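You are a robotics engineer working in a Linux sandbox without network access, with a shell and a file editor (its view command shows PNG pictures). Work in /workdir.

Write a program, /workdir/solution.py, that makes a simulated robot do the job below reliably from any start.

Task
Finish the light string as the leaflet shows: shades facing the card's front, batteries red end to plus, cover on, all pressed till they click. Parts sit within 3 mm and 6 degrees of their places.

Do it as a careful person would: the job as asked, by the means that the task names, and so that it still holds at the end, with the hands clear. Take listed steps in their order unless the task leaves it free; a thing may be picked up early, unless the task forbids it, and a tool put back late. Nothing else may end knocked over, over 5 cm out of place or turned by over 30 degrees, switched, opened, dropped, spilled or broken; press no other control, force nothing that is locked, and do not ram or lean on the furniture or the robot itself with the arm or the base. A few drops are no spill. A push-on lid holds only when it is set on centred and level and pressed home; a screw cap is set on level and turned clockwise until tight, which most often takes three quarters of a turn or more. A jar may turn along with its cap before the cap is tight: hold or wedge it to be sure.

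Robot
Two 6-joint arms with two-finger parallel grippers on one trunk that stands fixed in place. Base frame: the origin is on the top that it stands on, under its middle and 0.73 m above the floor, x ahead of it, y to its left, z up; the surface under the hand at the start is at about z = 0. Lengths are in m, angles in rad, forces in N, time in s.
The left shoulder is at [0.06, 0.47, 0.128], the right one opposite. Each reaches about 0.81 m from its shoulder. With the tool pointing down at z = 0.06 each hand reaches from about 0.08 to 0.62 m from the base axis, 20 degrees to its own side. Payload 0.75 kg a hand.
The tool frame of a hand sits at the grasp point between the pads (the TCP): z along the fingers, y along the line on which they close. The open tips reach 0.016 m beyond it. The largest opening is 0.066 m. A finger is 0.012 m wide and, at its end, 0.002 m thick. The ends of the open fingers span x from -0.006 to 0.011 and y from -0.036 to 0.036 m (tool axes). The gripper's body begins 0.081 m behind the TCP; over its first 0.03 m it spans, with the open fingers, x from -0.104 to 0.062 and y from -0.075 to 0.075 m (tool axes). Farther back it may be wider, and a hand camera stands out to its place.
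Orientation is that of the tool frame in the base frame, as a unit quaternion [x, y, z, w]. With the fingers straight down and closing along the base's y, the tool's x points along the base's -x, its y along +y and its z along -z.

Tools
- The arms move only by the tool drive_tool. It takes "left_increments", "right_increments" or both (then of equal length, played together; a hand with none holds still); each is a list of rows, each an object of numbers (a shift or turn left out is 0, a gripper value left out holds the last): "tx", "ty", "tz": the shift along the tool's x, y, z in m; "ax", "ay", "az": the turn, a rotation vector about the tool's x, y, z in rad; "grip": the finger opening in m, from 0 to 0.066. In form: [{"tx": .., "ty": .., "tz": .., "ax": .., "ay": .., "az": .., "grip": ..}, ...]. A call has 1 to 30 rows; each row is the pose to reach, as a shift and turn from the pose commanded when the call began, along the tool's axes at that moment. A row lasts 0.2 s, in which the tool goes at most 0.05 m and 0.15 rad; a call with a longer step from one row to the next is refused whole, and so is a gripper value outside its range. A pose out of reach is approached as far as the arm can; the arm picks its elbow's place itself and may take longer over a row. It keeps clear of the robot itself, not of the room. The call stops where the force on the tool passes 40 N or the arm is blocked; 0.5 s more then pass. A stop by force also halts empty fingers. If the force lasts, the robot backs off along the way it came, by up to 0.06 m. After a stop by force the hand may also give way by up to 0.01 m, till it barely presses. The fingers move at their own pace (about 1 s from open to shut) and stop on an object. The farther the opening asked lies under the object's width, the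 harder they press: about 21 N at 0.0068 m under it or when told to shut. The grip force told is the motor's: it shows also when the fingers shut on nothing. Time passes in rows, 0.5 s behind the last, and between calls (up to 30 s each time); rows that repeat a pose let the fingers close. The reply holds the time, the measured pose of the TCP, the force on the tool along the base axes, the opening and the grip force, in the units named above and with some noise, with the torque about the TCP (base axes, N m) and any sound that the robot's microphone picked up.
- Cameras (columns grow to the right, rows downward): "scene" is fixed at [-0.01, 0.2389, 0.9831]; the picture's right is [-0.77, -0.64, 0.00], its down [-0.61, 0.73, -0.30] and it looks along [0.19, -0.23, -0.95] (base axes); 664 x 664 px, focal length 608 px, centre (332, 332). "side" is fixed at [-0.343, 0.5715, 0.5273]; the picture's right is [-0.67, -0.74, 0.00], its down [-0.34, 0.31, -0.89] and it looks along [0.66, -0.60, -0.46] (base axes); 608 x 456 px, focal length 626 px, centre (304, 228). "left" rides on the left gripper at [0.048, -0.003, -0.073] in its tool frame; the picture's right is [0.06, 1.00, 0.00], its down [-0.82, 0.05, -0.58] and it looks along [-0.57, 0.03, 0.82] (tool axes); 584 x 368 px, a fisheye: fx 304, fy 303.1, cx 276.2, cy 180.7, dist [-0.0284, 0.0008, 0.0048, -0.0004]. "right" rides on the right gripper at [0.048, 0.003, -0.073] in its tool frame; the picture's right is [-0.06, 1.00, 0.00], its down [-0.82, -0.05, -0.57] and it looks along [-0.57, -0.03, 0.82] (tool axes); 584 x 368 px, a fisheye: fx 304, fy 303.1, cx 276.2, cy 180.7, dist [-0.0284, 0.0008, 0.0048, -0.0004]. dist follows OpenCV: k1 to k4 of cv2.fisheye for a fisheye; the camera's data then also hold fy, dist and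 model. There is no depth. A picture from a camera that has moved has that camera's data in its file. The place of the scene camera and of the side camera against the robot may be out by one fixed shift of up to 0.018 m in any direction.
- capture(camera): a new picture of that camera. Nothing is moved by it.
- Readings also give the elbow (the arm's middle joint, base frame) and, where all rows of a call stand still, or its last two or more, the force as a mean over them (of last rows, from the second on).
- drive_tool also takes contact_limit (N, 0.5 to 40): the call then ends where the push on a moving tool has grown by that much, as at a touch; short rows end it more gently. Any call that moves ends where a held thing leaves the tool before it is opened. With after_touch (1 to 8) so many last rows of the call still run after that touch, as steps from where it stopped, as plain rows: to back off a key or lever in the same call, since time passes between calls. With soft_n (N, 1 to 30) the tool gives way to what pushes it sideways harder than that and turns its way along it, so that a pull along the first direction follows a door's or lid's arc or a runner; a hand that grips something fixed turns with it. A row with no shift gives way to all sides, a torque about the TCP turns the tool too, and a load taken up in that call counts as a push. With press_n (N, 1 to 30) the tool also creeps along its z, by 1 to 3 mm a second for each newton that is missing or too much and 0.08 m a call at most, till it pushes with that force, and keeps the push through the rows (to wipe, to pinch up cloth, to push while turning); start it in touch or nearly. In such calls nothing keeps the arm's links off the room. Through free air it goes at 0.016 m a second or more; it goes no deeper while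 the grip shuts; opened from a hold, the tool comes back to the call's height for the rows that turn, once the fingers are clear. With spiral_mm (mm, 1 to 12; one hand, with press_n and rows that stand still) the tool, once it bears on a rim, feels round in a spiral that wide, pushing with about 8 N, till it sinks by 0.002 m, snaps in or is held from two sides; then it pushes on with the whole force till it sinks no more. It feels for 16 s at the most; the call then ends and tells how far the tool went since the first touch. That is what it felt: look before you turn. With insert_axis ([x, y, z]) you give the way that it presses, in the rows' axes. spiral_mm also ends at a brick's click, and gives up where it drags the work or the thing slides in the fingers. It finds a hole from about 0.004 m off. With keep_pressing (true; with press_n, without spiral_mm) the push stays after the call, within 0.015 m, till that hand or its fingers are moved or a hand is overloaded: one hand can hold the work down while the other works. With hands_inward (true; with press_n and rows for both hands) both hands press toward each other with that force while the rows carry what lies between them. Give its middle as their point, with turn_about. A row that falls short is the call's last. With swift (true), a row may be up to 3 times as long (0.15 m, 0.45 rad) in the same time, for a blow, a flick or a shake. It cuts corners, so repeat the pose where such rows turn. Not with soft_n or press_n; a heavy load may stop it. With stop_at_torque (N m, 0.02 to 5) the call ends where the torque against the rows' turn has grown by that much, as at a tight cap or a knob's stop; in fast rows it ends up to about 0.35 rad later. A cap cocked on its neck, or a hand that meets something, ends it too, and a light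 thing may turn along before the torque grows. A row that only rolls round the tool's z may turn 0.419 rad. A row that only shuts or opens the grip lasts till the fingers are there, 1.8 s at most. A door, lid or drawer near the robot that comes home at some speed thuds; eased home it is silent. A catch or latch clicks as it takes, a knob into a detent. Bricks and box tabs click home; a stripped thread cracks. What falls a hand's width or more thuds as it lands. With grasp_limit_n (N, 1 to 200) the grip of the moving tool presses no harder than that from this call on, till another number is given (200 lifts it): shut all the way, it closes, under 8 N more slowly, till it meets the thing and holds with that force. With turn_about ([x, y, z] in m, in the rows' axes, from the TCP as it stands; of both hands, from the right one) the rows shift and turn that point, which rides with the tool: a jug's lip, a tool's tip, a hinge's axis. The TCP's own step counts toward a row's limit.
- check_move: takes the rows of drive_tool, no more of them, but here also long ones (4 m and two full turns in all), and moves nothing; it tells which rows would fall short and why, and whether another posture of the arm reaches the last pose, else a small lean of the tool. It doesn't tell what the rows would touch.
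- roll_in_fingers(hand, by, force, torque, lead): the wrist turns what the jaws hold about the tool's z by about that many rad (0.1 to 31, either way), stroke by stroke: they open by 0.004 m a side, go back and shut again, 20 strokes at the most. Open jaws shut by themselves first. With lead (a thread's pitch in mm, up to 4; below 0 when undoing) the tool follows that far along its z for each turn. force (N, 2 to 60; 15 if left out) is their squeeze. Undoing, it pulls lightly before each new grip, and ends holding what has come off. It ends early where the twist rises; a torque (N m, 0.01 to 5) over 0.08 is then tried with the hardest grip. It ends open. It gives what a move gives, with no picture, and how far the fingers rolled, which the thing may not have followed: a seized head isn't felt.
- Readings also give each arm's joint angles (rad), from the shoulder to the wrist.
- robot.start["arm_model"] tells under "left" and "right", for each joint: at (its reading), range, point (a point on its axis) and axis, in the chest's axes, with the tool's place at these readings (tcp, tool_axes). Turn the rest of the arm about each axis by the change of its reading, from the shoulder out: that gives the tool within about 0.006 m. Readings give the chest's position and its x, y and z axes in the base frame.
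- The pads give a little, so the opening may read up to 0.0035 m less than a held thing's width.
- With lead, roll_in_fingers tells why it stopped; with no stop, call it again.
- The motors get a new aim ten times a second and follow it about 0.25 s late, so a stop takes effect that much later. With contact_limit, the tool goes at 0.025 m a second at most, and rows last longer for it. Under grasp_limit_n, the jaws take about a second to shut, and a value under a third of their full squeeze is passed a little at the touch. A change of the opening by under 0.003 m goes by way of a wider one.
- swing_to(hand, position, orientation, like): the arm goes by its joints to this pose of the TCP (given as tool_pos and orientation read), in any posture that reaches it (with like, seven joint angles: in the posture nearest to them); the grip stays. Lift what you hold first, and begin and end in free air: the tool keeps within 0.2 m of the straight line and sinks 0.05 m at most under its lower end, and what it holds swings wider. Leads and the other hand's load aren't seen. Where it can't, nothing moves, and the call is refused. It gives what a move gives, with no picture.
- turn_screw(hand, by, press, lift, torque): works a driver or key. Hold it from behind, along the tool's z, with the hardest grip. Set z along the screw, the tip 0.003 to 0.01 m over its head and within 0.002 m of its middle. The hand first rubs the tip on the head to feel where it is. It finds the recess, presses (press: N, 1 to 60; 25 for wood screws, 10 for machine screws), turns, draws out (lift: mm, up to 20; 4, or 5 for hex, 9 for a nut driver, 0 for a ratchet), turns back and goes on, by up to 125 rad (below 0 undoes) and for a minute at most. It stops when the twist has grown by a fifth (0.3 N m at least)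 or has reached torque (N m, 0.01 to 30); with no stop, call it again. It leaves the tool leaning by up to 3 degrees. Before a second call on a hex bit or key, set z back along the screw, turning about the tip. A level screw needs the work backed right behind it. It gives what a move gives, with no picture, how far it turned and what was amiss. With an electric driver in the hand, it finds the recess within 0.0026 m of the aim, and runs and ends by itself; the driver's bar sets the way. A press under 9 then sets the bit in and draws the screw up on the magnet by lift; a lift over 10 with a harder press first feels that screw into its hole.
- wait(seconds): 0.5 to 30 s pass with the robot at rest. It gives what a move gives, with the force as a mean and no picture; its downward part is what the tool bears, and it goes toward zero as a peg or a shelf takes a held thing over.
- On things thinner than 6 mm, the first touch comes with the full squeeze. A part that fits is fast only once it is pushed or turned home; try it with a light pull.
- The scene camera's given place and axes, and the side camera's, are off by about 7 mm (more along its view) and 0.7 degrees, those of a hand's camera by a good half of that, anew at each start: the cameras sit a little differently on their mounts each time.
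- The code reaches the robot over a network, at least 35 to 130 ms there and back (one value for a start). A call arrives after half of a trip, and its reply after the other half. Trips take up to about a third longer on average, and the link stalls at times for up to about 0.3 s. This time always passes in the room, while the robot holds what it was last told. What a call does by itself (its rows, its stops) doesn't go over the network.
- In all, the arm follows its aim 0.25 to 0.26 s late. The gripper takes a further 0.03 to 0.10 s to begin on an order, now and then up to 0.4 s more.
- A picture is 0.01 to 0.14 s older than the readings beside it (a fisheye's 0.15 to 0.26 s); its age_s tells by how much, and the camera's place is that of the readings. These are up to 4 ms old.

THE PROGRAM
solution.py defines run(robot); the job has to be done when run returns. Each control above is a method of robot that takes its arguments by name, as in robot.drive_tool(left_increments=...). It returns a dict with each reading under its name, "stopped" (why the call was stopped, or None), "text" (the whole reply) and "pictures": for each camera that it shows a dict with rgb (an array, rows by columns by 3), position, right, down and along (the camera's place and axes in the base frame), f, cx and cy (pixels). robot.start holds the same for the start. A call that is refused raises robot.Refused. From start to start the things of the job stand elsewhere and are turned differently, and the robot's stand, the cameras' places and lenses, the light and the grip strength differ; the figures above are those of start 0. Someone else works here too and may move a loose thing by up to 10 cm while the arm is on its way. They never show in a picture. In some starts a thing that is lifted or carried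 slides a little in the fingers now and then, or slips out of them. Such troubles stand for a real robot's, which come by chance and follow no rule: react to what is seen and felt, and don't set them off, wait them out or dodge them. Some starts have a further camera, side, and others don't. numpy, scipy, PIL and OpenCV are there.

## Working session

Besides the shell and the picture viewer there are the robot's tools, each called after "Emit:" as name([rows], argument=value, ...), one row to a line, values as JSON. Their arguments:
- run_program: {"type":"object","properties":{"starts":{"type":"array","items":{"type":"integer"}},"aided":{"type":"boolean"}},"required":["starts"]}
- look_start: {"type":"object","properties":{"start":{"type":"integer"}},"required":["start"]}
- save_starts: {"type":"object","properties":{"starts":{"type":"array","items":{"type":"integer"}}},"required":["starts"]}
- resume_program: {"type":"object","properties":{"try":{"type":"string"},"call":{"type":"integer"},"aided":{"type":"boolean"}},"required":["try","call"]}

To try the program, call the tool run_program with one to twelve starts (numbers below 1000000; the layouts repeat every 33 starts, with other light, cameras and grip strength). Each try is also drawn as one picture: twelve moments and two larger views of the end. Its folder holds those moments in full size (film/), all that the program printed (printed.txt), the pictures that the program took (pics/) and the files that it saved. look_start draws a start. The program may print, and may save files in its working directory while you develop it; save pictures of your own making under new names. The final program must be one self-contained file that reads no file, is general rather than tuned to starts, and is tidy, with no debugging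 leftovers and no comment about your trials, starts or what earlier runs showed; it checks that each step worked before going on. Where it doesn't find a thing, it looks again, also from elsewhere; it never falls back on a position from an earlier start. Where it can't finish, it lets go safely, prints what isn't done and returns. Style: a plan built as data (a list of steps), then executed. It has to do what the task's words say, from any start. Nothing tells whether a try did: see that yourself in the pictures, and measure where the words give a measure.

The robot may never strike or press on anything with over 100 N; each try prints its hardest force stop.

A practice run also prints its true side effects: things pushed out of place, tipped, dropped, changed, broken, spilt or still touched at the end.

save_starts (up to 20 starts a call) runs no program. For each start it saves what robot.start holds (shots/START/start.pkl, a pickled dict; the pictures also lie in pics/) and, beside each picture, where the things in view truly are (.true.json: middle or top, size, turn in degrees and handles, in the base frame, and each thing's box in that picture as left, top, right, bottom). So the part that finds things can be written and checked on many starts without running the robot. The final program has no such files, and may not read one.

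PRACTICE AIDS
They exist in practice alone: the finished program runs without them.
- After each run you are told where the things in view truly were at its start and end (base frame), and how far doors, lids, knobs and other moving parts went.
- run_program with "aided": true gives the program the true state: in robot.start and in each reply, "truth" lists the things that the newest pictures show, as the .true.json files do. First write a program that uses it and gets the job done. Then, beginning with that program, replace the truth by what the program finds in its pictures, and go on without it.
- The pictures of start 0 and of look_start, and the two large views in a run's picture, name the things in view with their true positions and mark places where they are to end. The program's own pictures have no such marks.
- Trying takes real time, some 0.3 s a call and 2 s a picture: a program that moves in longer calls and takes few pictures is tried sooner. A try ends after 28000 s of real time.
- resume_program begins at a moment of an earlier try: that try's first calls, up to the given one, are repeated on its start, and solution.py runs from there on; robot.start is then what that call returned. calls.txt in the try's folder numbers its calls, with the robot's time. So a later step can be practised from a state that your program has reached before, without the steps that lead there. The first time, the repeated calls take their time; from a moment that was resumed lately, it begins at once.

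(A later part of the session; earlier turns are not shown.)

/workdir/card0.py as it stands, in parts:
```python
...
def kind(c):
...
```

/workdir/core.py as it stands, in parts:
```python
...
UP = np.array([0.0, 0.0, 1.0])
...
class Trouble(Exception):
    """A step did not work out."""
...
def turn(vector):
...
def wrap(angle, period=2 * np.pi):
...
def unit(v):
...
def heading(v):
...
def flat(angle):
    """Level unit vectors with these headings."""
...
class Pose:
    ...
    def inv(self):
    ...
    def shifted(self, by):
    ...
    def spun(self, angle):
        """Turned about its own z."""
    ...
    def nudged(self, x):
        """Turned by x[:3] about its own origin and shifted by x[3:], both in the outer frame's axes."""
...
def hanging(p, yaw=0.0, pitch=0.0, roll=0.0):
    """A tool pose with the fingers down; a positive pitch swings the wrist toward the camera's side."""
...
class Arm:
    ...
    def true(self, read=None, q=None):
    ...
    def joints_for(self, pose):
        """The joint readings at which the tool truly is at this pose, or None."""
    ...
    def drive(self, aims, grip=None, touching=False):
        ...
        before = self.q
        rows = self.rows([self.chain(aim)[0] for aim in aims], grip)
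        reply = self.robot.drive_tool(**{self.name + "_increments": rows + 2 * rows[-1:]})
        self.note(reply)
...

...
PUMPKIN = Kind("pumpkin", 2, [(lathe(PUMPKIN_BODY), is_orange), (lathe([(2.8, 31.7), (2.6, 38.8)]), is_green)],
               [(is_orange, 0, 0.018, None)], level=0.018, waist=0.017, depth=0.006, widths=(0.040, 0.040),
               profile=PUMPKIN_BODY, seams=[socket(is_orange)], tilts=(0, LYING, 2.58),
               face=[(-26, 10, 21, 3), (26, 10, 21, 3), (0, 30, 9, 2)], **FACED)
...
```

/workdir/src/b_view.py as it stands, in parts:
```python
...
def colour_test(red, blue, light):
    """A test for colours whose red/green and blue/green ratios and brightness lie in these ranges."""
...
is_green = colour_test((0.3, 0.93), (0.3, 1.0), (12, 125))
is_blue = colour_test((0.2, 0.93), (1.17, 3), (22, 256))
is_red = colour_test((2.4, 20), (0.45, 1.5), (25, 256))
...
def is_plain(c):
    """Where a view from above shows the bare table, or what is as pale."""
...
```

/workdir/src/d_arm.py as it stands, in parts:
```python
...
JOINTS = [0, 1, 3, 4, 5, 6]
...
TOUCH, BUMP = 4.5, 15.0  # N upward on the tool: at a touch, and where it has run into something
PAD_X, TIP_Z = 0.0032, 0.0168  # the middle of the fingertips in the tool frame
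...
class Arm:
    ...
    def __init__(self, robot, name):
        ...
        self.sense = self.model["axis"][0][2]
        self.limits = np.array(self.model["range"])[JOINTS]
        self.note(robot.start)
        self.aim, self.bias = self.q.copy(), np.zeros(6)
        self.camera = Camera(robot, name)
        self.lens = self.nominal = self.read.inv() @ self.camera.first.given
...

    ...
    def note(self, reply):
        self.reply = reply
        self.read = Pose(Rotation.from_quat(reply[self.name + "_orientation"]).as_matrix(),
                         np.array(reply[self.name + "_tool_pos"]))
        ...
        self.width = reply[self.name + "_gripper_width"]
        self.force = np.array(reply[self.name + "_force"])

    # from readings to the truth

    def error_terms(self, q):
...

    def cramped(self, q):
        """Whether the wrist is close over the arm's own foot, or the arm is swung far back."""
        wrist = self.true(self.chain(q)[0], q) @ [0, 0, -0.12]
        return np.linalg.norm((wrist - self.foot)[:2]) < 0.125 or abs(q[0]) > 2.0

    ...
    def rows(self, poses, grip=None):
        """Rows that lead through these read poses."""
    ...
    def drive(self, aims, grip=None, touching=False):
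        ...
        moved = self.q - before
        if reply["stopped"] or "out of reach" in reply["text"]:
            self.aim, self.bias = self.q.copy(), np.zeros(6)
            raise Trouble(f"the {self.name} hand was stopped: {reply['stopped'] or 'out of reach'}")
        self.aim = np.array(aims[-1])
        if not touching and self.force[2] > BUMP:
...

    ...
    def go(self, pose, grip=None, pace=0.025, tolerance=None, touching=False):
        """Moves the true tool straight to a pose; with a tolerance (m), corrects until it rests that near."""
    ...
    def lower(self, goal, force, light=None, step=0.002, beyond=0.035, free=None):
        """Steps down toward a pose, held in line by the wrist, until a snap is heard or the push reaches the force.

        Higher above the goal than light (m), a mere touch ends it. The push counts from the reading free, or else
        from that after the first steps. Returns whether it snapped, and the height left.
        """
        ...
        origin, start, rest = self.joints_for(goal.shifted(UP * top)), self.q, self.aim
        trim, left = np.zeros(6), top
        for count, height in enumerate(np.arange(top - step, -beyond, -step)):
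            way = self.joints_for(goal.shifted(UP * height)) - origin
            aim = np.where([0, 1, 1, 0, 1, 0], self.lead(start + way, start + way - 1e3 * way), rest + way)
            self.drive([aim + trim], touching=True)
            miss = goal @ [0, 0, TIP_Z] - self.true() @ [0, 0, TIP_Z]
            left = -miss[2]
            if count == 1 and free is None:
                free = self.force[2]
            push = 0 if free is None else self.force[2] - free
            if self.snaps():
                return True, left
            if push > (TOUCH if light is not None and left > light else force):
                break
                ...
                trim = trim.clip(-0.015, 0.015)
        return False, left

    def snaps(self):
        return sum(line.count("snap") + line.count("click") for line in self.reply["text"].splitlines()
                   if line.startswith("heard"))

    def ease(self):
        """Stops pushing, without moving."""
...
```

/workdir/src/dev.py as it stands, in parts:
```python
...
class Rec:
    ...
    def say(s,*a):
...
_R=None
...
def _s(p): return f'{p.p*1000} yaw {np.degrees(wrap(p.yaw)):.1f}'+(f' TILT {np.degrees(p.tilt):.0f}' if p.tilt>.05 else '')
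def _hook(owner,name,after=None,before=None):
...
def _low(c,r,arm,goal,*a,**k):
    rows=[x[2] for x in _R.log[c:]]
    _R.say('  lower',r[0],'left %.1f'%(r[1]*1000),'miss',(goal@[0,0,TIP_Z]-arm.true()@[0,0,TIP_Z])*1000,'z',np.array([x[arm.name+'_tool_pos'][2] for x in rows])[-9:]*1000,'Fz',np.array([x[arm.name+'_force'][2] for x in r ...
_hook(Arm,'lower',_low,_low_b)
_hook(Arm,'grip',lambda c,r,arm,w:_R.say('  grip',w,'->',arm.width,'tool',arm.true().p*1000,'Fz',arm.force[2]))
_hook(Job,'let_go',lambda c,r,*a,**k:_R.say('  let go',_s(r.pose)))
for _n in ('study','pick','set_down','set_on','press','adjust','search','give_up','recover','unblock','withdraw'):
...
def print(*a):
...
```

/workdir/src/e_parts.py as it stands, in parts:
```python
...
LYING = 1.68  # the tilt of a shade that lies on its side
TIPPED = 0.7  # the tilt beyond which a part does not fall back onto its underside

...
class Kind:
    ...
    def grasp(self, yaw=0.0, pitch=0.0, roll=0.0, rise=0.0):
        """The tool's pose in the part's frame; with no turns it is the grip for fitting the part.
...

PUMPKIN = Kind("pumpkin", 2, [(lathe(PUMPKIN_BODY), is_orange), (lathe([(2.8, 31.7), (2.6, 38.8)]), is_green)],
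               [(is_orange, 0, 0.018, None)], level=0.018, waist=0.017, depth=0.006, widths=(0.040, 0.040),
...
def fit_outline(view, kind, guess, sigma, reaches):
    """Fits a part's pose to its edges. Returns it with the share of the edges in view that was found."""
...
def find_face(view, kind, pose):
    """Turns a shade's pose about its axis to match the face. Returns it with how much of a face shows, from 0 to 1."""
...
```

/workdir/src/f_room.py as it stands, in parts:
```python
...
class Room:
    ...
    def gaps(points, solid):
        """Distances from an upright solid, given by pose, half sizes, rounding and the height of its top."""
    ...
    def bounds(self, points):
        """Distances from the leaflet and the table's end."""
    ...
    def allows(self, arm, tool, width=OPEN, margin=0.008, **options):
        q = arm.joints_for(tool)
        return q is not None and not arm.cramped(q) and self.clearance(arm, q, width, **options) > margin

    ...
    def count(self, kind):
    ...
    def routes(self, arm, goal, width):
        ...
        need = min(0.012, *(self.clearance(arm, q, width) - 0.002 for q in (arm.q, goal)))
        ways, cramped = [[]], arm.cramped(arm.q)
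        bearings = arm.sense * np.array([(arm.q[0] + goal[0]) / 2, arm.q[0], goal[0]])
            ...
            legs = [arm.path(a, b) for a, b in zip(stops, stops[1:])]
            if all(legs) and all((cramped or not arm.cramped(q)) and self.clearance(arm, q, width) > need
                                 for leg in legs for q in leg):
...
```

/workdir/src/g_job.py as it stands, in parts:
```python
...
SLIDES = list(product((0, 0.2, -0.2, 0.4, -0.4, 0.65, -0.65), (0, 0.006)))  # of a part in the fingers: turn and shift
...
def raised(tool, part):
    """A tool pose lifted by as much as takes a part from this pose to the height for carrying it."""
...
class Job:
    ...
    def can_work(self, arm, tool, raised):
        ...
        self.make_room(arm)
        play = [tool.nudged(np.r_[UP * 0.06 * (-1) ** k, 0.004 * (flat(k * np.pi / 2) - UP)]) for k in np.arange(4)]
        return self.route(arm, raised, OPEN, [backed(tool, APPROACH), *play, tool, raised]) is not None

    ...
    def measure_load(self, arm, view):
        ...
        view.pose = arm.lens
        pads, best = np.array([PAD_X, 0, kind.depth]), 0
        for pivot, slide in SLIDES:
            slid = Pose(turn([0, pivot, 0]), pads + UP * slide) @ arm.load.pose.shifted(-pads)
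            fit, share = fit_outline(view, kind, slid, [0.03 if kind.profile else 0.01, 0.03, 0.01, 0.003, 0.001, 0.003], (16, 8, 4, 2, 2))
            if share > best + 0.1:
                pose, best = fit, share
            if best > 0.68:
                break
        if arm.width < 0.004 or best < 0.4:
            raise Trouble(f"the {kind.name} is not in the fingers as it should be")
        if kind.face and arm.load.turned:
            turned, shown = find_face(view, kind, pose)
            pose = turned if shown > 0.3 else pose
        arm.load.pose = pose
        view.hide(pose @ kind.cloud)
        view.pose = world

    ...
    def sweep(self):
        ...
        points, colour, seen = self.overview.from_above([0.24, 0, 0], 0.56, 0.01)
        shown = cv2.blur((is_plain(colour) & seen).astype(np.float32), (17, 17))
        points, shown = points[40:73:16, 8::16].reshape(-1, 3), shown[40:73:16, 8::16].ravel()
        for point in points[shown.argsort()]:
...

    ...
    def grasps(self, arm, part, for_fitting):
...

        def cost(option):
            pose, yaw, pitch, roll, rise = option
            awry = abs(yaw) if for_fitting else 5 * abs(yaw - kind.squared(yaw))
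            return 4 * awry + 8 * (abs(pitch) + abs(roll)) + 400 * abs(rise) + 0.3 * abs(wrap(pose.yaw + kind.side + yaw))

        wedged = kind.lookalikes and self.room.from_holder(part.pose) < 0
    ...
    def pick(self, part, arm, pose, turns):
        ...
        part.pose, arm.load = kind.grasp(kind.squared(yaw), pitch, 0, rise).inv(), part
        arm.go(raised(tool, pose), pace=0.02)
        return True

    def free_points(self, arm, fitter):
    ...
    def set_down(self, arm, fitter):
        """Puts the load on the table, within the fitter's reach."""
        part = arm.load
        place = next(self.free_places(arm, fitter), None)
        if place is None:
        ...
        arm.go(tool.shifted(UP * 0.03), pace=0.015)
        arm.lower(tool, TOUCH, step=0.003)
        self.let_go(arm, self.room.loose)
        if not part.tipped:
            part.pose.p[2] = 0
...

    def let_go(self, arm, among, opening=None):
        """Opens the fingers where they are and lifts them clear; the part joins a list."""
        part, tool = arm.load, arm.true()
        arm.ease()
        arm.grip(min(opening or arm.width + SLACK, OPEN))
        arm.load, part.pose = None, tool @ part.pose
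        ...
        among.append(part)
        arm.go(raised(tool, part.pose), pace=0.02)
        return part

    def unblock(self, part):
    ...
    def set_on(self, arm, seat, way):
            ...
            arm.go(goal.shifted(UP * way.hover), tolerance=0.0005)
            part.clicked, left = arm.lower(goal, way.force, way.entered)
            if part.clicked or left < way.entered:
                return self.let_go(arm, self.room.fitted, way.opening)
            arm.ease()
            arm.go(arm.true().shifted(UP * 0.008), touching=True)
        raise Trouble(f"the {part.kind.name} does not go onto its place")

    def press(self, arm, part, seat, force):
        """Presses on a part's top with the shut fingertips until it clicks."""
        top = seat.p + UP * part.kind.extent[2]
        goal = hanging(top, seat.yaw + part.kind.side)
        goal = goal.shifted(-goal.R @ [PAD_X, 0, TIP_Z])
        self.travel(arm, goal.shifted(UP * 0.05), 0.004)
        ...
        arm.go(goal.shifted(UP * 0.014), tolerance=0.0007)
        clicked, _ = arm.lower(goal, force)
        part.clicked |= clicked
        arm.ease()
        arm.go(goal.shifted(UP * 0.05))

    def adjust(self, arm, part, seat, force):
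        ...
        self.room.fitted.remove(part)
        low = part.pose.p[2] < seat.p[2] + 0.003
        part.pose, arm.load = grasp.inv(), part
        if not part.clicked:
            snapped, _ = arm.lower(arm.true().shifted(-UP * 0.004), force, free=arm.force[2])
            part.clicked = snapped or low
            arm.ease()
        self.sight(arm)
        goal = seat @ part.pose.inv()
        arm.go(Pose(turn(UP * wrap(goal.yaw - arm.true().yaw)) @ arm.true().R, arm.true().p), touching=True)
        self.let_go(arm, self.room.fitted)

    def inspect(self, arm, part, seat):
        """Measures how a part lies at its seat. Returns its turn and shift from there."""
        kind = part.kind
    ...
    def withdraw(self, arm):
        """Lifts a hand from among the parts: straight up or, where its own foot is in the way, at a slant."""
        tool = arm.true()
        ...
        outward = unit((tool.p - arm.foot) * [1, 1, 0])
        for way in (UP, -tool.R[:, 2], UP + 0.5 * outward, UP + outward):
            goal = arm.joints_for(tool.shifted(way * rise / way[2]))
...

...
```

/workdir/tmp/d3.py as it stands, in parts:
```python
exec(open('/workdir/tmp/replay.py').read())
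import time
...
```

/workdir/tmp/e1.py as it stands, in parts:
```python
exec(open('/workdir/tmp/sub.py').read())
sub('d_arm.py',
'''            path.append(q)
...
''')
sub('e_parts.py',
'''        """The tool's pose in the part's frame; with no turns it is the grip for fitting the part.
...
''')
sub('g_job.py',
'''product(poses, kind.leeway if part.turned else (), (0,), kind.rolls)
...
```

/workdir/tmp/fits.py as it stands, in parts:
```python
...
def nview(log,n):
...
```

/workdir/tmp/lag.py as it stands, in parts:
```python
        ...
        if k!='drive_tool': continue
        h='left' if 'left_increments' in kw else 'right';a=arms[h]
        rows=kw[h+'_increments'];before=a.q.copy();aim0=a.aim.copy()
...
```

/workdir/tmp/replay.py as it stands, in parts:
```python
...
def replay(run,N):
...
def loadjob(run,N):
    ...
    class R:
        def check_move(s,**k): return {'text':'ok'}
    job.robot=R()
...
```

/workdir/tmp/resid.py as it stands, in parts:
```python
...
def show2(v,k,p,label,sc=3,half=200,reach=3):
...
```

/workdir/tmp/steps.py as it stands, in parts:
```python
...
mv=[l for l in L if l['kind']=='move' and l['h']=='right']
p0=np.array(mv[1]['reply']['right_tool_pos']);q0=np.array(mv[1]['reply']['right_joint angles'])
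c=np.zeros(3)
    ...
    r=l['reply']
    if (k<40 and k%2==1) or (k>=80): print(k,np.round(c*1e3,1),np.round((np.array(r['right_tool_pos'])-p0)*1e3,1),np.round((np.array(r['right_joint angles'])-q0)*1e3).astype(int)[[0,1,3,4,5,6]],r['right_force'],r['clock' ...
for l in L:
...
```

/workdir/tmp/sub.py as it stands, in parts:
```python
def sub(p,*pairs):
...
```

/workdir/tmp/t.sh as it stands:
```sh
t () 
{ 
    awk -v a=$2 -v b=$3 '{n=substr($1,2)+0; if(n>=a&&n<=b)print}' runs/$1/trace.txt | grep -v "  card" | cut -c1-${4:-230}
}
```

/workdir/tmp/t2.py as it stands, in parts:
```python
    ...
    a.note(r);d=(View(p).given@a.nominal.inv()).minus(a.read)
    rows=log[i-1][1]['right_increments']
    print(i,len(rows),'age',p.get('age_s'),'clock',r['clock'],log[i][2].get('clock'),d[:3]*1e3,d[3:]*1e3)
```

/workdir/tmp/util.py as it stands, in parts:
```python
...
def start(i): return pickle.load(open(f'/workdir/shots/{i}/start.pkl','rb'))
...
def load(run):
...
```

```bash
cd /workdir; . tmp/t.sh; t 028_start2028 591 720 170 | grep -v -e "face shown" -e "  grip" -e "fit inspect" -e INSPECT -e "  load" | head -30; echo; t 028_start2030 25 150 190 | sed -n '/SET_ON/,/done/p' | head -40; echo; t 028_start2021 80 230 190 | sed -n '/SET_ON/,/done/p' | head -40; echo;  t 028_start2024 150 260 190 | sed -n '/SET_ON/,/done/p' | tail -24; echo; t 028_start2032 560 700 200 | tail -22
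```

```text
[591]     ["left hand out of reach, approached as far as the arm can: row 3 (row 3: the arm would meet the robot's body; short by 0.011 m and 0.0 rad)"]
[591] ## fit a cauldron on bulb 3: the left hand was stopped: out of reach
[591] RECOVER
[592] WITHDRAW left
[624] PICK cauldron [141.4 334.8   0.6] yaw -30.0 left [141.4 334.8   0.6] yaw -30.0 [0. 0. 0. 0.]
[627]    locate True cauldron share 0.95 moved [ 0.  -0.5  0.6  0.9] at [140.8 335.3   1.6] yaw -30.0
[647] PICK cauldron [140.8 335.3   1.6] yaw -30.0 left [140.8 335.3   1.6] yaw -45.0 [0. 0. 0. 0.]
[650]    locate True cauldron share 0.90 moved [-0.   1.  -0.3 -0.9] at [141.8 335.1   0.6] yaw -45.0
[656]   lower False left 1.8 miss [ 0.4  0.6 -1.8] z [26.9 24.1 23.2] Fz [1.7 1.  1.9]
[659] SET_ON left [204.2  96.6  16. ] yaw -0.1 
[684]     ['heard: snap']
[684]   lower True left -0.5 miss [-0.3 -0.7  0.5] z [53.3 51.1 49.  47.  44.9 42.6 41.3 39.1 37.9] Fz [ 1.9  2.1  1.8  1.3  2.1  2.4  1.9  2.4  1.1  2.6  2.6  2.5  2.   
[687]   let go [203.8  97.4  15.5] yaw -0.3
[690] ## done: fit a cauldron on bulb 3
[690] STUDY left cauldron [122.  198.6   0. ] yaw 0.0
[693]    locate True cauldron share 0.85 moved [-0.   1.4  0.3 -0.6] at [123.4 198.9  -0.6] yaw -0.0
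[694] PICK cauldron [123.4 198.9  -0.6] yaw -0.0 left [123.4 198.9  -0.6] yaw -0.0 [0. 0. 0. 0.]
[697]    locate True cauldron share 0.92 moved [ 0.  -0.2 -0.   0.3] at [123.2 198.8  -0.3] yaw 0.0
[703]   lower False left -0.3 miss [ 0.8 -0.6  0.3] z [24.9 21.8] Fz [2.6 1.9]
[706] SET_ON left [247.9 -41.5  16. ] yaw -0.1 

[35] SET_ON left [259.7 111.6  16. ] yaw -0.2 
[38]    face shown 1.16 turn 1.5 yaw -1.5
[38]    load pumpkin n 1 share 0.73 moved [ 17.1  10.6 -26.8  -0.5  -0.   -2.2] at [ 2.7 -0.  20.8]
[44]    face shown 1.15 turn -0.0 yaw -1.5
[44]    load pumpkin n 14 share 0.64 moved [ 1.2  9.   1.1  0.1 -0.   0.2] at [ 2.9 -0.  20.9]
[68]     ['heard: snap']
[68]   lower True left -0.2 miss [-0.4  0.3  0.2] z [50.7 49.  48.6 44.4 42.9 41.1 38.9 37.7 36.7] Fz [1.8 1.4 2.2 1.4 0.5 1.6 2.2 0.7 2.1 2.1 4.8 2.8 2.  2.4 2.3 3.8 8.9]
[70]   grip 0.0523 -> 0.0523 tool [263.4 108.9  36.7] Fz -0.3
[71]   let go [259.5 111.4  15.8] yaw -0.4
[74]    fit inspect pumpkin share 0.72 moved [  4.1 -15.9  -5.4   0.1  -0.    0.5] at [259.8 111.6  16.5]
[74]    face shown 0.74 turn 16.4 yaw 15.9
[74] INSPECT [  0.    0.  280.1   0.1  -0.    0.5]
[74] ADJUST left pumpkin [259.8 111.6  16.5] yaw 15.9 [259.7 111.6  16. ] yaw -0.2 
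[88]   grip 0 -> 0.0383 tool [262.4 111.9  38. ] Fz 3.8
[89]    face shown 0.00 turn -88.0 yaw 79.3
[89]    load pumpkin n 14 share 0.66 moved [  2.6 363.4   0.1   5.2   0.2  -1.9] at [ 8.4  0.2 21.1]
[92]   grip 0.052199999999999996 -> 0.0522 tool [261.3 111.6  39.6] Fz -1.0
[93]   let go [253.1 112.3  17.9] yaw -0.2
[96]    fit inspect pumpkin share 0.81 moved [ -0.9 -12.7   1.6  -1.4  -0.    1.6] at [258.3 111.6  17.6]
[96]    face shown 0.59 turn 4.5 yaw 4.5
[96] INSPECT [ 0.   0.  80.8 -1.4 -0.   1.6]
[96] ADJUST left pumpkin [258.3 111.6  17.6] yaw 4.5 [259.7 111.6  16. ] yaw -0.2 
[105]   grip 0 -> 0.0387 tool [262.6 111.7  41.6] Fz 3.4
[106]    face shown 1.20 turn -0.4 yaw -1.9
[106]    load pumpkin n 14 share 0.72 moved [-5.6 -1.8  6.9 -0.3  0.3  1.9] at [ 2.9  0.3 24.9]
[109]   grip 0.0527 -> 0.0528 tool [262.3 111.6  42.1] Fz -1.1
[110]   let go [259.4 111.8  16.9] yaw 0.0
[113]    fit inspect pumpkin share 0.82 moved [  1.1 -10.6   2.4  -1.8   0.2   1.6] at [257.9 111.9  17.6]
[113]    face shown 0.59 turn 0.4 yaw 0.4
[113] INSPECT [ 0.   0.  10.1 -1.8  0.2  1.6]
[113] ## done: fit a pumpkin on bulb 1
[135] SET_ON right [303.3 -26.5  16. ] yaw -0.2 
[138]    face shown 1.19 turn -0.5 yaw 0.5
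[138]    load pumpkin n 1 share 0.68 moved [ 5.3 -3.2  8.  -0.3 -0.1 -0.1] at [ 2.9 -0.1 22.9]
[142]    face shown 1.23 turn -0.2 yaw 0.6
[142]    load pumpkin n 1 share 0.82 moved [ 5.1  2.   2.5 -0.4 -0.1  0.4] at [ 2.5 -0.3 23.3]

[105] SET_ON right [292.6   9.6  16. ] yaw 0.1 
[108]    face shown 1.21 turn -0.3 yaw 0.3
[108]    load pumpkin n 14 share 0.68 moved [-2.6  5.6  4.9  0.9 -0.3 -0.5] at [ 4.1 -0.3 22.5]
[117]    face shown 1.17 turn 0.2 yaw 0.1
[117]    load pumpkin n 1 share 0.75 moved [-2.4  0.5 -3.7 -0.1  0.1  0.1] at [ 4.  -0.2 22.6]
[138]     ['heard: snap']
[138]   lower True left 0.7 miss [ 0.1  0.1 -0.7] z [52.8 50.2 49.5 48.  46.  43.1 41.3 39.9 39.1] Fz [0.7 1.  1.1 1.4 1.  1.8 1.4 1.6 1.8 1.9 2.  1.6 2.2 3.9]
[140]   grip 0.052399999999999995 -> 0.0524 tool [295.4   8.4  36.9] Fz -0.6
[141]   let go [291.9   9.6  16.7] yaw -0.0
[144]    fit inspect pumpkin share 0.80 moved [-1.4  2.6  1.1 -1.3  0.1  1. ] at [291.3   9.7  17. ]
[144]    face shown 0.73 turn -14.6 yaw -14.4
[144] INSPECT [   0.     0.  -253.2   -1.3    0.1    1. ]
[144] ADJUST right pumpkin [291.3   9.7  17. ] yaw -14.4 [292.6   9.6  16. ] yaw 0.1 
[153]   grip 0 -> 0.0386 tool [295.2   9.2  38.4] Fz 5.3
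[154]    face shown 1.24 turn -0.2 yaw 7.4
[154]    load pumpkin n 1 share 0.69 moved [ 2.2  1.4  2.9  0.  -0.3 -0.7] at [ 3.2 -0.3 22.3]
[157]   grip 0.052199999999999996 -> 0.0523 tool [296.2  10.9  40.1] Fz 0.2
[158]   let go [292.5   9.7  17.9] yaw 0.1
[161]    fit inspect pumpkin share 0.83 moved [-6.1  2.9  2.2 -1.5 -0.1  1.3] at [291.2   9.5  17.3]
[161]    face shown 0.75 turn -5.3 yaw -5.1
[161] INSPECT [  0.    0.  -89.8  -1.5  -0.1   1.3]
[161] ADJUST right pumpkin [291.2   9.5  17.3] yaw -5.1 [292.6   9.6  16. ] yaw 0.1 
[170]   grip 0 -> 0.0387 tool [295.6  10.3  38.8] Fz 0.5
[171]    face shown 1.23 turn -0.4 yaw 2.9
[171]    load pumpkin n 14 share 0.69 moved [-9.3  1.3  5.5  0.6 -0.2 -1.5] at [ 3.8 -0.2 21.5]
[174]   grip 0.0527 -> 0.0527 tool [296.9   9.9  39.5] Fz -0.7
[175]   let go [292.3   9.9  17.6] yaw -0.2
[178]    fit inspect pumpkin share 0.77 moved [-1.4  0.9  1.4 -1.1  0.1  1.2] at [291.6   9.7  17.2]
[178]    face shown 0.79 turn -0.7 yaw -0.6
[178] INSPECT [  0.    0.  -11.5  -1.1   0.1   1.2]
[178] ## done: fit a pumpkin on bulb 4
[198] SET_ON left [292.5 101.6  16. ] yaw 0.1 
[201]    face shown 1.10 turn 0.7 yaw -0.7
[201]    load ghost n 1 share 0.99 moved [  8.9  17.5 -12.4   2.1  -0.1   0.2] at [ 5.3 -0.1 28.2]
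[204]    face shown 1.09 turn 0.0 yaw -0.8
[204]    load ghost n 1 share 0.90 moved [ 0.5 -2.6 -0.7 -0.  -0.   0. ] at [ 5.3 -0.1 28.2]
[226]     ['heard: snap']
[226]   lower True left 0.2 miss [ 0.  -0.1 -0.2] z [60.5 59.4 58.9 57.  55.7 53.4 51.5 49.4 47.9] Fz [1.3 1.4 1.1 1.5 2.3 1.  1.7 1.  1.9 1.7 1.9 2.5 2.1 2.  3.4 4.9]
[228]   grip 0.045899999999999996 -> 0.0459 tool [296.5 101.8  45.3] Fz -1.5
[229]   let go [291.8 101.7  16.1] yaw -0.2

[162]    face shown 0.67 turn 0.7 yaw 10.5
[162]    load ghost n 1 share 0.76 moved [  4.5  33.6 -11.8  -0.1   0.    1.5] at [ 7.   0.2 31.5]
[184]     ['heard: snap']
[184]   lower True left 0.5 miss [-0.7  0.1 -0.5] z [62.5 60.2 59.  56.7 54.5 53.1 51.2 50.4 49.7] Fz [1.8 1.4 1.2 1.5 2.7 2.2 0.8 3.  1.8 2.5 2.9 1.7 2.  2.3 3.3 7.4]
[186]   grip 0.0446 -> 0.0445 tool [302.4 126.   48.5] Fz -0.6
[187]   let go [297.9 126.   16.4] yaw -0.6
[190]    fit inspect ghost share 0.88 moved [-3.1 33.9 -4.9 -1.6 -0.2  0.4] at [296.2 125.9  16.4]
[190]    face shown 0.89 turn -3.7 yaw -3.6
[190] INSPECT [  0.    0.  -68.6  -1.6  -0.2   0.4]
[190] ADJUST left ghost [296.2 125.9  16.4] yaw -3.6 [297.8 126.1  16. ] yaw 0.3 
[204]   grip 0 -> 0.0321 tool [301.1 125.9  44.3] Fz 0.3
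[205]    face shown 0.85 turn 0.3 yaw 1.6
[205]    load ghost n 1 share 0.96 moved [14.2 -0.8 -5.5  0.2 -0.  -0.3] at [ 3.4 -0.  27.7]
[208]   grip 0.046099999999999995 -> 0.0461 tool [301.8 125.3  44.2] Fz -0.8
[209]   let go [298.2 125.8  16.4] yaw 0.6
[212]    fit inspect ghost share 0.88 moved [-4.  30.8 18.  -1.5 -0.2  0.5] at [296.3 125.8  16.5]
[212]    face shown 0.84 turn -1.7 yaw -0.3
[212] INSPECT [  0.    0.  -10.9  -1.5  -0.2   0.5]
[212] ## done: fit a ghost on bulb 2
[236] SET_ON right [254.5 -12.2  16. ] yaw 0.3 
[239]    face shown 0.68 turn 0.9 yaw -0.9
[239]    load ghost n 1 share 0.95 moved [  0.8  -9.3 -15.1  -0.1  -0.2   1.1] at [ 3.1 -0.2 29.1]
[242]    face shown 0.59 turn -0.2 yaw -0.6
[242]    load ghost n 1 share 0.89 moved [-1.  -5.9  3.8 -0.  -0.  -0.2] at [ 3.1 -0.2 28.9]

[565]   lower False left -1.0 miss [-0.5 -0.8  1. ] z [29.  26.4 25.  24.9] Fz [ 1.8  1.8  4.7 10.2]
[567]   grip 0 -> 0.0088 tool [ 281.2 -322.5   26.1] Fz 1.4
[568] SET_ON right [229.7 -85.4  22.5] yaw 0.7 
[571]    load cover n 1 share 0.83 moved [-16.1 -20.1   7.   -2.1  -0.7  -1.2] at [ 1.1 -0.7 25.3]
[576]    load cover n 1 share 0.99 moved [-12.2  22.8  -1.1  -0.8   0.    0.3] at [ 0.3 -0.7 25.6]
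[588]   lower False left 5.3 miss [-0.2 -0.3 -5.3] z [57.8 55.4 55.1 53.7 52.7] Fz [0.5 1.5 1.4 2.4 6.3]
[592]    load cover n 1 share 0.97 moved [-2.9  2.  -5.1  0.1  0.  -0.1] at [ 0.4 -0.6 25.4]
[605]   lower False left 6.8 miss [-0.8 -1.3 -6.8] z [59.8 57.6 55.3 55.1 54.2 54. ] Fz [ 1.4  2.4  3.6  5.1  6.7 11.3]
[610]    load cover n 1 share 0.96 moved [-13.3 -11.1   1.4  -0.2   0.2   0.1] at [ 0.2 -0.4 25.5]
[626]   lower False left 0.9 miss [ 0.3 -1.5 -0.9] z [60.3 58.4 55.7 54.  52.9 50.3 48.5 48.4 48.2] Fz [ 1.2  2.1  1.8  1.9  2.6  1.9  7.3  8.6 11.1]
[627]     ['heard: snap']
[628]   grip 0.023100000000000002 -> 0.0232 tool [229.2 -86.7  49.3] Fz -0.2
[629]   let go [229.  -85.8  23.4] yaw 0.5
[629] PRESS right cover [229.  -85.8  23.4] yaw 0.5 [229.7 -85.4  22.5] yaw 0.7 
[652]   lower False left -0.3 miss [-0.5 -0.5  0.3] z [60.3 59.9 59.9 59.8 59.8 59.8 59.4 59.4 59.4] Fz [ 1.7  2.3  1.2  2.3  2.5  1.7  4.4  6.6  9.5 14.5 17.5 19.3 22.3 25.4]
[657]    fit inspect cover share 0.76 moved [ 3.5  2.4 -8.3  0.2  0.5  0.2] at [229.9 -84.9  22.7]
[657] INSPECT [ 0.   0.  -8.3  0.2  0.5  0.2]
[657] ## done: fit the cover
```

```bash
cd /workdir; cat > tmp/q.py <<'E'
exec(open('/workdir/tmp/replay.py').read())
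m,job,fr,log=replay('028_start2029',94)
a=job.arms[1];print('tool',a.true().p*1000,'read',a.read.p*1000,'q',a.q,'aim',a.aim,'bias',a.bias*1000,'foot',a.foot,'limits',a.limits.T)
for z in (.06,.08,.09,.097,.105,.12):
    for d in np.arange(.5,.62,.001):
        p=a.foot+d*m.unit(np.array([.312,.041,0])-a.foot)+m.UP*z
        if a.joints_for(m.hanging(p)) is None: print(z,'reach',d);break
print(np.linalg.norm(np.array([.312,.041,0])-a.foot),np.linalg.norm(np.array([.312,.041,0])-job.arms[0].foot))
for i in range(90,106):
    if log[i][0]=='drive_tool': print(i,len(log[i][1]['right_increments']),log[i][2]['right_tool_pos'],log[i][2]['right_joint angles'],log[i][2]['right_force'])
E
python3 tmp/q.py
```

```text
tool [316.79  39.16  89.89] read [302.4  59.9  92.9] q [1.13 1.06 0.29 0.04 1.8  1.16] aim [1.14 1.02 0.37 0.04 1.76 1.17] bias [  1.68 -51.34  87.29   4.85 -43.08   4.99] foot [ 0.07 -0.49  0.  ] limits [[-3.05 -1.82  0.03 -3.05 -1.83 -3.05]
 [ 3.05  1.22  3.11  3.05  2.2   3.05]]
0.06 reach 0.5920000000000001
0.08 reach 0.5870000000000001
0.09 reach 0.5840000000000001
0.097 reach 0.5820000000000001
0.105 reach 0.5800000000000001
0.12 reach 0.5750000000000001
0.5803567664765246 0.47344650600205157
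90 3 [0.4196, -0.3345, 0.0236] [0.34, 0.288, 0.0, 1.909, 0.047, 0.951, 0.733] [0.3, 0.2, 0.5]
91 6 [0.4224, -0.3346, 0.0986] [0.332, 0.169, 0.0, 1.798, 0.054, 1.175, 0.733] [1.7, 0.2, -2.5]
93 14 [0.3024, 0.0599, 0.0929] [1.129, 1.052, 0.0, 0.293, 0.038, 1.796, 1.157] [-1.9, -4.6, 0.1]Traceback (most recent call last):
  File "/workdir/tmp/q.py", line 10, in <module>
    if log[i][0]=='drive_tool': print(i,len(log[i][1]['right_increments']),log[i][2]['right_tool_pos'],log[i][2]['right_joint angles'],log[i][2]['right_force'])
                                            ~~~~~~~~~^^^^^^^^^^^^^^^^^^^^
KeyError: 'right_increments'
```

```bash
cd /workdir; rm -f tmp/a.png; cat > tmp/q.py <<'E'
exec(open('/workdir/tmp/replay.py').read())
m,job,fr,log=replay('028_start2028',590)
a=job.arms[0];print([k for k in fr],'tool',a.true().p*1000,'read',a.read.p*1000,'q',a.q,'aim',a.aim,'bias',a.bias*1000,'foot',a.foot)
print('goal',fr['pick']['tool'].p*1000, 'wrist-foot',np.linalg.norm((fr['pick']['tool']@[0,0,-.12]-a.foot)[:2]))
for i in range(565,592):
    k,kw,r=log[i]
    if k=='check_move': print(i,'check',len(kw['left_increments']),r['text'].replace('\n',' ')[:170])
    if k=='drive_tool': print(i,len(kw['left_increments']),r['left_tool_pos'],{a:round(b,4) for a,b in kw['left_increments'][-1].items()})
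E
python3 tmp/q.py; python3 - <<'E'
exec(open('/workdir/tmp/resid.py').read())
log,notes=load('/workdir/runs/028_start2030')
N=[n for n in notes if n['t']=='fit' and n['call']==89];print([round(float(n['share']),2) for n in N])
b=max(N,key=lambda n:n['share'])
M=[n for n in notes if n['t']=='fit' and n['call']==44];print([round(float(n['share']),2) for n in M])
sheet([show2(nview(log,n),PUMPKIN,Pose(*n['pose']),'%d %.2f'%(n['call'],n['share']),sc=2,half=200) for n in (N[0],b,M[0])],3)
E
```

```text
['replay', 'run', 'attempt', 'fit', 'fetch', 'pick', 'go', 'follow', 'drive', 'f'] tool [144.19 333.38  64.01] read [149.7 343.9  61.8] q [ 1.01 -0.54  2.65 -0.05  1.03  0.44] aim [ 1.01 -0.55  2.65 -0.03  1.04  0.43] bias [ -7.41  -4.7   -3.74  18.15  13.05 -10.67] foot [0.06 0.46 0.  ]
goal [144.16 333.19  23.64] wrist-foot 0.15450451725644954
565 check 9 every row is in reach
566 11 [0.1519, 0.344, 0.068] {'tx': -0.0743, 'ty': 0.0053, 'tz': 0.0368, 'ax': -0.0427, 'ay': 0.0158, 'az': 0.8002, 'grip': 0.066}
568 check 9 left hand would fall short: row 6 (row 6: the arm would meet the robot's body; short by 0.003 m and 0.052 rad; another posture of the arm reaches the last pose)
569 check 19 left hand would fall short: row 16 (row 16: the arm would meet the robot's body; short by 0.005 m and 0.087 rad; another posture of the arm reaches the last pose)
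570 check 16 left hand would fall short: row 13 (row 13: the arm would meet the robot's body; short by 0.003 m and 0.07 rad; another posture of the arm reaches the last pose)
571 4 [0.1505, 0.3449, 0.0959] {'tx': -0.0041, 'ty': -0.0022, 'tz': -0.0331, 'ax': 0.0019, 'ay': -0.0187, 'az': -0.0046}
572 check 13 left hand would fall short: row 7, 8, 9, 10, 11, 12, 13 (row 7: the arm would meet the robot's body; short by 0.007 m and 0.0 rad; another posture of the arm reaches the 
573 check 23 left hand would fall short: row 17, 18, 19, 20, 21, 22, 23 (row 17: the arm would meet the robot's body; short by 0.01 m and 0.0 rad; another posture of the arm reaches t
574 check 19 left hand would fall short: row 13, 14, 15, 16, 17, 18, 19 (row 13: the arm would meet the robot's body; short by 0.004 m and 0.0 rad; another posture of the arm reaches 
575 check 15 left hand would fall short: row 9, 10, 11, 12, 13, 14, 15 (row 9: the arm would meet the robot's body; short by 0.016 m and 0.0 rad; another posture of the arm reaches th
576 check 25 left hand would fall short: row 19, 20, 21, 22, 23, 24, 25 (row 19: the arm would meet the robot's body; short by 0.013 m and 0.0 rad; another posture of the arm reaches 
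577 check 21 left hand would fall short: row 15, 16, 17, 18, 19, 20, 21 (row 15: the arm would meet the robot's body; short by 0.015 m and 0.0 rad; another posture of the arm reaches 
578 check 11 left hand would fall short: row 6, 7, 8, 9, 10 (row 6: the arm would meet the robot's body; short by 0.031 m and 0.035 rad; another posture of the arm reaches the last po
579 check 21 left hand would fall short: row 16, 17, 18, 19, 20 (row 16: the arm would meet the robot's body; short by 0.033 m and 0.035 rad; another posture of the arm reaches the la
580 check 17 left hand would fall short: row 12, 13, 14, 15, 16 (row 12: the arm would meet the robot's body; short by 0.032 m and 0.035 rad; another posture of the arm reaches the la
581 check 17 left hand would fall short: row 11, 12, 13, 14, 15, 16, 17 (row 11: the arm would meet the robot's body; short by 0.012 m and 0.0 rad; another posture of the arm reaches 
582 check 17 left hand would fall short: row 11, 12, 13, 14, 15, 16, 17 (row 11: the arm would meet the robot's body; short by 0.012 m and 0.0 rad; another posture of the arm reaches 
583 check 23 left hand would fall short: row 17, 18, 19, 20, 21, 22, 23 (row 17: the arm would meet the robot's body; short by 0.016 m and 0.0 rad; another posture of the arm reaches 
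584 check 9 every row is in reach
585 check 3 every row is in reach
586 5 [0.1506, 0.3427, 0.0659] {'tx': 0.0048, 'ty': -0.0003, 'tz': 0.0349, 'ax': -0.005, 'ay': 0.0206, 'az': 0.006, 'grip': 0.066}
588 check 9 every row is in reach
589 3 [0.1503, 0.3425, 0.0621] {'tx': 0.0006, 'ty': 0.0003, 'tz': 0.003, 'ax': 0.0085, 'ay': -0.016, 'az': 0.0115, 'grip': 0.052}
590 3 [0.1497, 0.3439, 0.0618] {'tx': 0.0018, 'ty': 0.0008, 'tz': -0.0, 'ax': -0.004, 'ay': 0.0088, 'az': 0.0}
591 5 [0.1483, 0.3439, 0.0399] {'tx': 0.001, 'ty': -0.0016, 'tz': 0.035, 'ax': -0.0014, 'ay': 0.0115, 'az': -0.0109}
[0.54, 0.53, 0.53, 0.55, 0.56, 0.55, 0.66, 0.34, 0.57, 0.56, 0.57, 0.35, 0.56, 0.58]
[0.58, 0.63, 0.61, 0.62, 0.54, 0.54, 0.64, 0.64, 0.51, 0.54, 0.44, 0.44, 0.52, 0.61]
```

View /workdir/tmp/a.png

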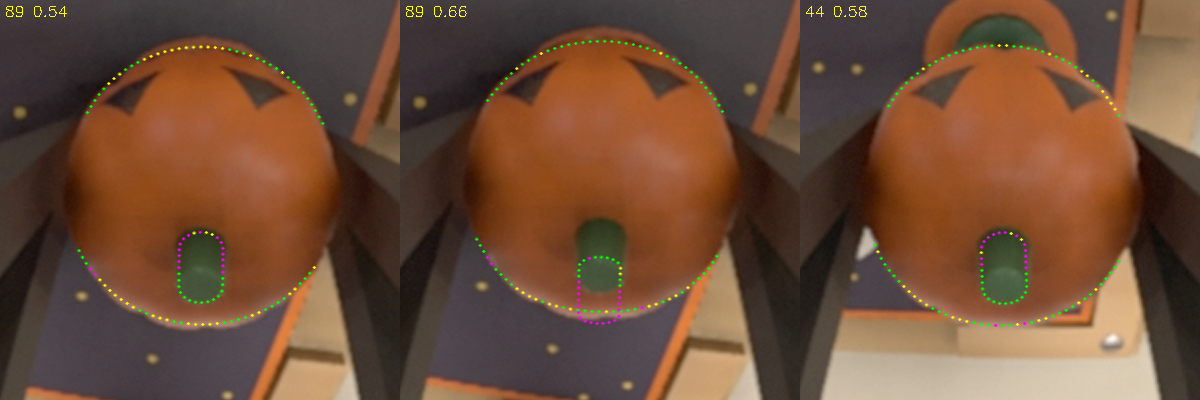

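```bash
cd /workdir; cat > tmp/e.py <<'E'
exec(open('/workdir/tmp/sub.py').read())
sub('b_view.py','is_blue = colour','is_olive = colour_test((0.3, 1.3), (0.25, 0.9), (12, 125))\nis_blue = colour')
sub('e_parts.py','(2.6, 38.8)]), is_green)]','(2.6, 38.8)]), is_olive)]')
sub('d_arm.py',
'''        self.limits = np.array(self.model["range"])[JOINTS]
''','''        self.limits = np.array(self.model["range"])[JOINTS]
        self.clicks = 0  # the catches heard to take, less those heard to let go
        self.leeway = 0.004  # how far inside its reach the hand works
''',
'''        self.force = np.array(reply[self.name + "_force"])
''','''        self.force = np.array(reply[self.name + "_force"])
        heard = " ".join(line for line in reply.get("text", "").splitlines() if line.startswith("heard"))
        self.clicks += heard.count("snap") + heard.count("click") - heard.count("pop")
''',
'''    def cramped(self, q):
        """Whether the wrist is close over the arm's own foot, or the arm is swung far back."""
''','''    def strained(self, q):
        """Whether the wrist is close over the arm's own foot, or the arm is swung far back or nearly stretched."""
''','''< 0.125 or abs(q[0]) > 2.0''','''< 0.125 or abs(q[0]) > 2.0 or q[2] < 0.55''',
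'''        if reply["stopped"] or "out of reach" in reply["text"]:
            self.aim, self.bias = self.q.copy(), np.zeros(6)
''','''        if reply["stopped"] or "out of reach" in reply["text"]:
            self.aim, self.bias = self.q.copy(), np.zeros(6)
            self.leeway += 0 if reply["stopped"] else 0.002
''',
'''        that after the first steps. Returns whether it snapped, and the height left.''' [8:] if False else '''Returns whether it snapped, and the height left.''','''Returns the height left.''',
'''until a snap is heard or''','''until a click is heard or''',
'''        trim, left = np.zeros(6), top
''','''        trim, left, clicks = np.zeros(6), top, self.clicks
''','''            if self.snaps():
                return True, left
            if push > (TOUCH''','''            if self.clicks > clicks or push > (TOUCH''',
'''        return False, left

    def snaps(self):
        return sum(line.count("snap") + line.count("click") for line in self.reply["text"].splitlines()
                   if line.startswith("heard"))
''','''        return left
''','''        self.reply = reply
''','')
sub('f_room.py','arm.cramped(','arm.strained(','ways, cramped = ','ways, strained = ','(cramped or not','(strained or not')
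sub('g_job.py',
'''        play = [tool.nudged(np.r_[UP * 0.06 * (-1) ** k, 0.004 * (flat(k * np.pi / 2) - UP)]) for k in np.arange(4)]
''','''        play = [tool.nudged(arm.leeway * np.r_[UP * 15 * (-1) ** k, flat(k * np.pi / 2) - UP]) for k in np.arange(4)]
''',
'''        pads, best = np.array([PAD_X, 0, kind.depth]), 0
        for pivot, slide in SLIDES:
            slid = Pose(turn([0, pivot, 0]), pads + UP * slide) @ arm.load.pose.shifted(-pads)
            fit, share = fit_outline(view, kind, slid, [0.03 if kind.profile else 0.01, 0.03, 0.01, 0.003, 0.001, 0.003], (16, 8, 4, 2, 2))
            if share > best + 0.1:
                pose, best = fit, share
            if best > 0.68:
                break
        if arm.width < 0.004 or best < 0.4:
            raise Trouble(f"the {kind.name} is not in the fingers as it should be")
        if kind.face and arm.load.turned:
            turned, shown = find_face(view, kind, pose)
            pose = turned if shown > 0.3 else pose
        arm.load.pose = pose
''','''        pads, sigma = np.array([PAD_X, 0, kind.depth]), [0.03 if kind.profile else 0.01, 0.03, 0.01, 0.003, 0.001, 0.003]
        pose, best = None, 0.3
        for pivot, slide in SLIDES:
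            slid = Pose(turn([0, pivot, 0]), pads + UP * slide) @ arm.load.pose.shifted(-pads)
            fit, share = fit_outline(view, kind, slid, sigma, REACHES)
            turned, shown = find_face(view, kind, fit) if kind.face and arm.load.turned else (fit, 0)
            score = share + 0.15 * np.clip(shown, 0, 1)
            if share > 0.4 and score > best + 0.1:
                pose, best = turned if shown > 0.3 else fit, score
                if share > 0.68:
                    break
        if arm.width < 0.004 or pose is None:
            raise Trouble(f"the {kind.name} is not in the fingers as it should be")
        arm.load.pose = pose
''',
'(16, 8, 4, 2, 2)','REACHES',
'''        shown = cv2.blur((is_plain(colour) & seen).astype(np.float32), (17, 17))
''','''        level = points.reshape(-1, 3)
        taken = np.minimum(self.room.gaps(level, self.room.holder), self.room.bounds(level)).reshape(seen.shape) < 0
        shown = cv2.blur((is_plain(colour) & seen | taken).astype(np.float32), (17, 17))
''',
'''        def cost(option):
            pose, yaw, pitch, roll, rise = option
''','''        outward = part.pose.p - arm.foot
        easiest = heading(outward) if np.linalg.norm(outward) < 0.2 else 0.0

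        def cost(option):
            pose, yaw, pitch, roll, rise = option
''',
'''            return 4 * awry + 8 * (abs(pitch) + abs(roll)) + 400 * abs(rise) + 0.3 * abs(wrap(pose.yaw + kind.side + yaw))
''','''            swing = abs(wrap(pose.yaw + kind.side + yaw - easiest))
            return 4 * awry + 8 * (abs(pitch) + abs(roll)) + 400 * abs(rise) + 0.3 * swing
''',
'''        arm.go(raised(tool, pose), pace=0.02)
        return True
''','''        if not part.turned:  # it is to be set down with another side to the front
            part.pose = part.pose.spun(2 * np.pi / 3 - pose.yaw)
        arm.go(raised(tool, pose), pace=0.02)
        return True
''',
'''        part = arm.load
        over = raised''','''        part, clicks = arm.load, arm.clicks
        over = raised''',
'''            part.clicked, left = arm.lower(goal, way.force, way.entered)
            if part.clicked or left < way.entered:
                return self.let_go(arm, self.room.fitted, way.opening)
            arm.ease()
''','''            left = arm.lower(goal, way.force, way.entered)
            arm.ease()
            if arm.clicks > clicks or left < way.entered:
                self.let_go(arm, self.room.fitted, way.opening)
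                part.clicked = arm.clicks > clicks
                return part
''',
'''        top = seat.p + UP * part.kind.extent[2]
        goal = hanging(top, seat.yaw + part.kind.side)
''','''        clicks = arm.clicks
        goal = hanging(seat.p + UP * part.kind.extent[2], seat.yaw + part.kind.side)
''',
'''        clicked, _ = arm.lower(goal, force)
        part.clicked |= clicked
        arm.ease()
''','''        arm.lower(goal, force)
        arm.ease()
        part.clicked = arm.clicks > clicks
''',
'''        low = part.pose.p[2] < seat.p[2] + 0.003
        part.pose, arm.load = grasp.inv(), part
        if not part.clicked:
            snapped, _ = arm.lower(arm.true().shifted(-UP * 0.004), force, free=arm.force[2])
            part.clicked = snapped or low
            arm.ease()
''','''        low, clicks = part.pose.p[2] < seat.p[2] + 0.003, arm.clicks
        part.pose, arm.load = grasp.inv(), part
        if not part.clicked:
            arm.lower(arm.true().shifted(-UP * 0.004), force, free=arm.force[2])
            arm.ease()
''',
'''        self.let_go(arm, self.room.fitted)

''','''        self.let_go(arm, self.room.fitted)
        part.clicked = arm.clicks > clicks or (arm.clicks == clicks and (part.clicked or low))

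''',
'''        arm.lower(tool, TOUCH, step=0.003)
''','''        arm.lower(tool, TOUCH, step=0.003)
        arm.ease()
''',
'''        part, tool = arm.load, arm.true()
        arm.ease()
''','''        part, tool = arm.load, arm.true()
''',
'''        arm.go(raised(tool, part.pose), pace=0.02)
        return part
''','''        arm.go(raised(tool, part.pose), pace=0.02)
''',
'''touching=True)
        self.let_go(arm, self.room.fitted)
''','''touching=True)
        arm.ease()
        self.let_go(arm, self.room.fitted)
''',
'''straight up or, where its own foot is in the way, at a slant."""''','''straight up or, where its reach ends, at a slant."""''',
'''for way in (UP, -tool.R[:, 2], UP + 0.5 * outward, UP + outward):''','''for way in (UP, -tool.R[:, 2], *(UP + slant * outward for slant in (0.5, -0.5, 1, -1))):''')
sub('e_parts.py','(16, 8, 4, 2, 2)','REACHES','''TIPPED = 0.7 ''','''REACHES = (16, 8, 4, 2, 2)  # pixels over which a part's edges are sought, round by round
TIPPED = 0.7 ''')
sub('dev.py',"""_R.say('  lower',r[0],'left %.1f'%(r[1]*1000)""","""_R.say('  lower','snap' in rows[-1]['text'] if rows else None,'left %.1f'%(r*1000)""",
"""_hook(Job,'let_go',lambda c,r,*a,**k:_R.say('  let go',_s(r.pose)))""","""_hook(Job,'let_go',lambda c,r,*a,**k:_R.say('  let go',_s(c.pose)),lambda job,arm,*a:arm.load)""")
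E
python3 tmp/e.py; ./build.sh exp/none.py; grep -n "cramped\|snaps\|\.reply" src/*.py; python3 -c "
import pickle;s=pickle.load(open('/workdir/shots/0/start.pkl','rb'));print(list(s)); print(s.get('text','NONE')[:200])"
grep -h "heard" runs/*/trace.txt | sed 's/.*heard/heard/' | sort | uniq -c | sort -rn | head
```

```text
['stopped', 'text', 'clock', 'left_tool_pos', 'left_orientation', 'left_force', 'left_moment', 'left_gripper_width', 'left_grasp_force', 'left_joint angles', 'left_elbow', 'right_tool_pos', 'right_orientation', 'right_force', 'right_moment', 'right_gripper_width', 'right_grasp_force', 'right_joint angles', 'right_elbow', 'chest position', 'chest axes', 'pictures', 'arm_model']
clock: 0.0
left_tool_pos: [0.3744, 0.2552, 0.2148]
left_orientation: [0.002, 1.0, 0.006, -0.009]
left_force: [0.0, -1.1, -0.7]
left_moment: [0.0, 0.02, 0.0]
left_gripper_width: 0.0661
left_grasp_force
    809 heard: snap']
      7 heard: thud']
      3 heard: pop']
      2 heard: snap', 'stopped in row 3 (right hand): the held thing left the tool; the commanded pose is now the measured one']
      1 heard: thud, thud']
      1 heard: thud', 'stopped in row 25 (left hand): the held thing left the tool; the commanded pose is now the measured one']
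      1 heard: snap', 'stops so far: 3, the hardest at 47 N']
```

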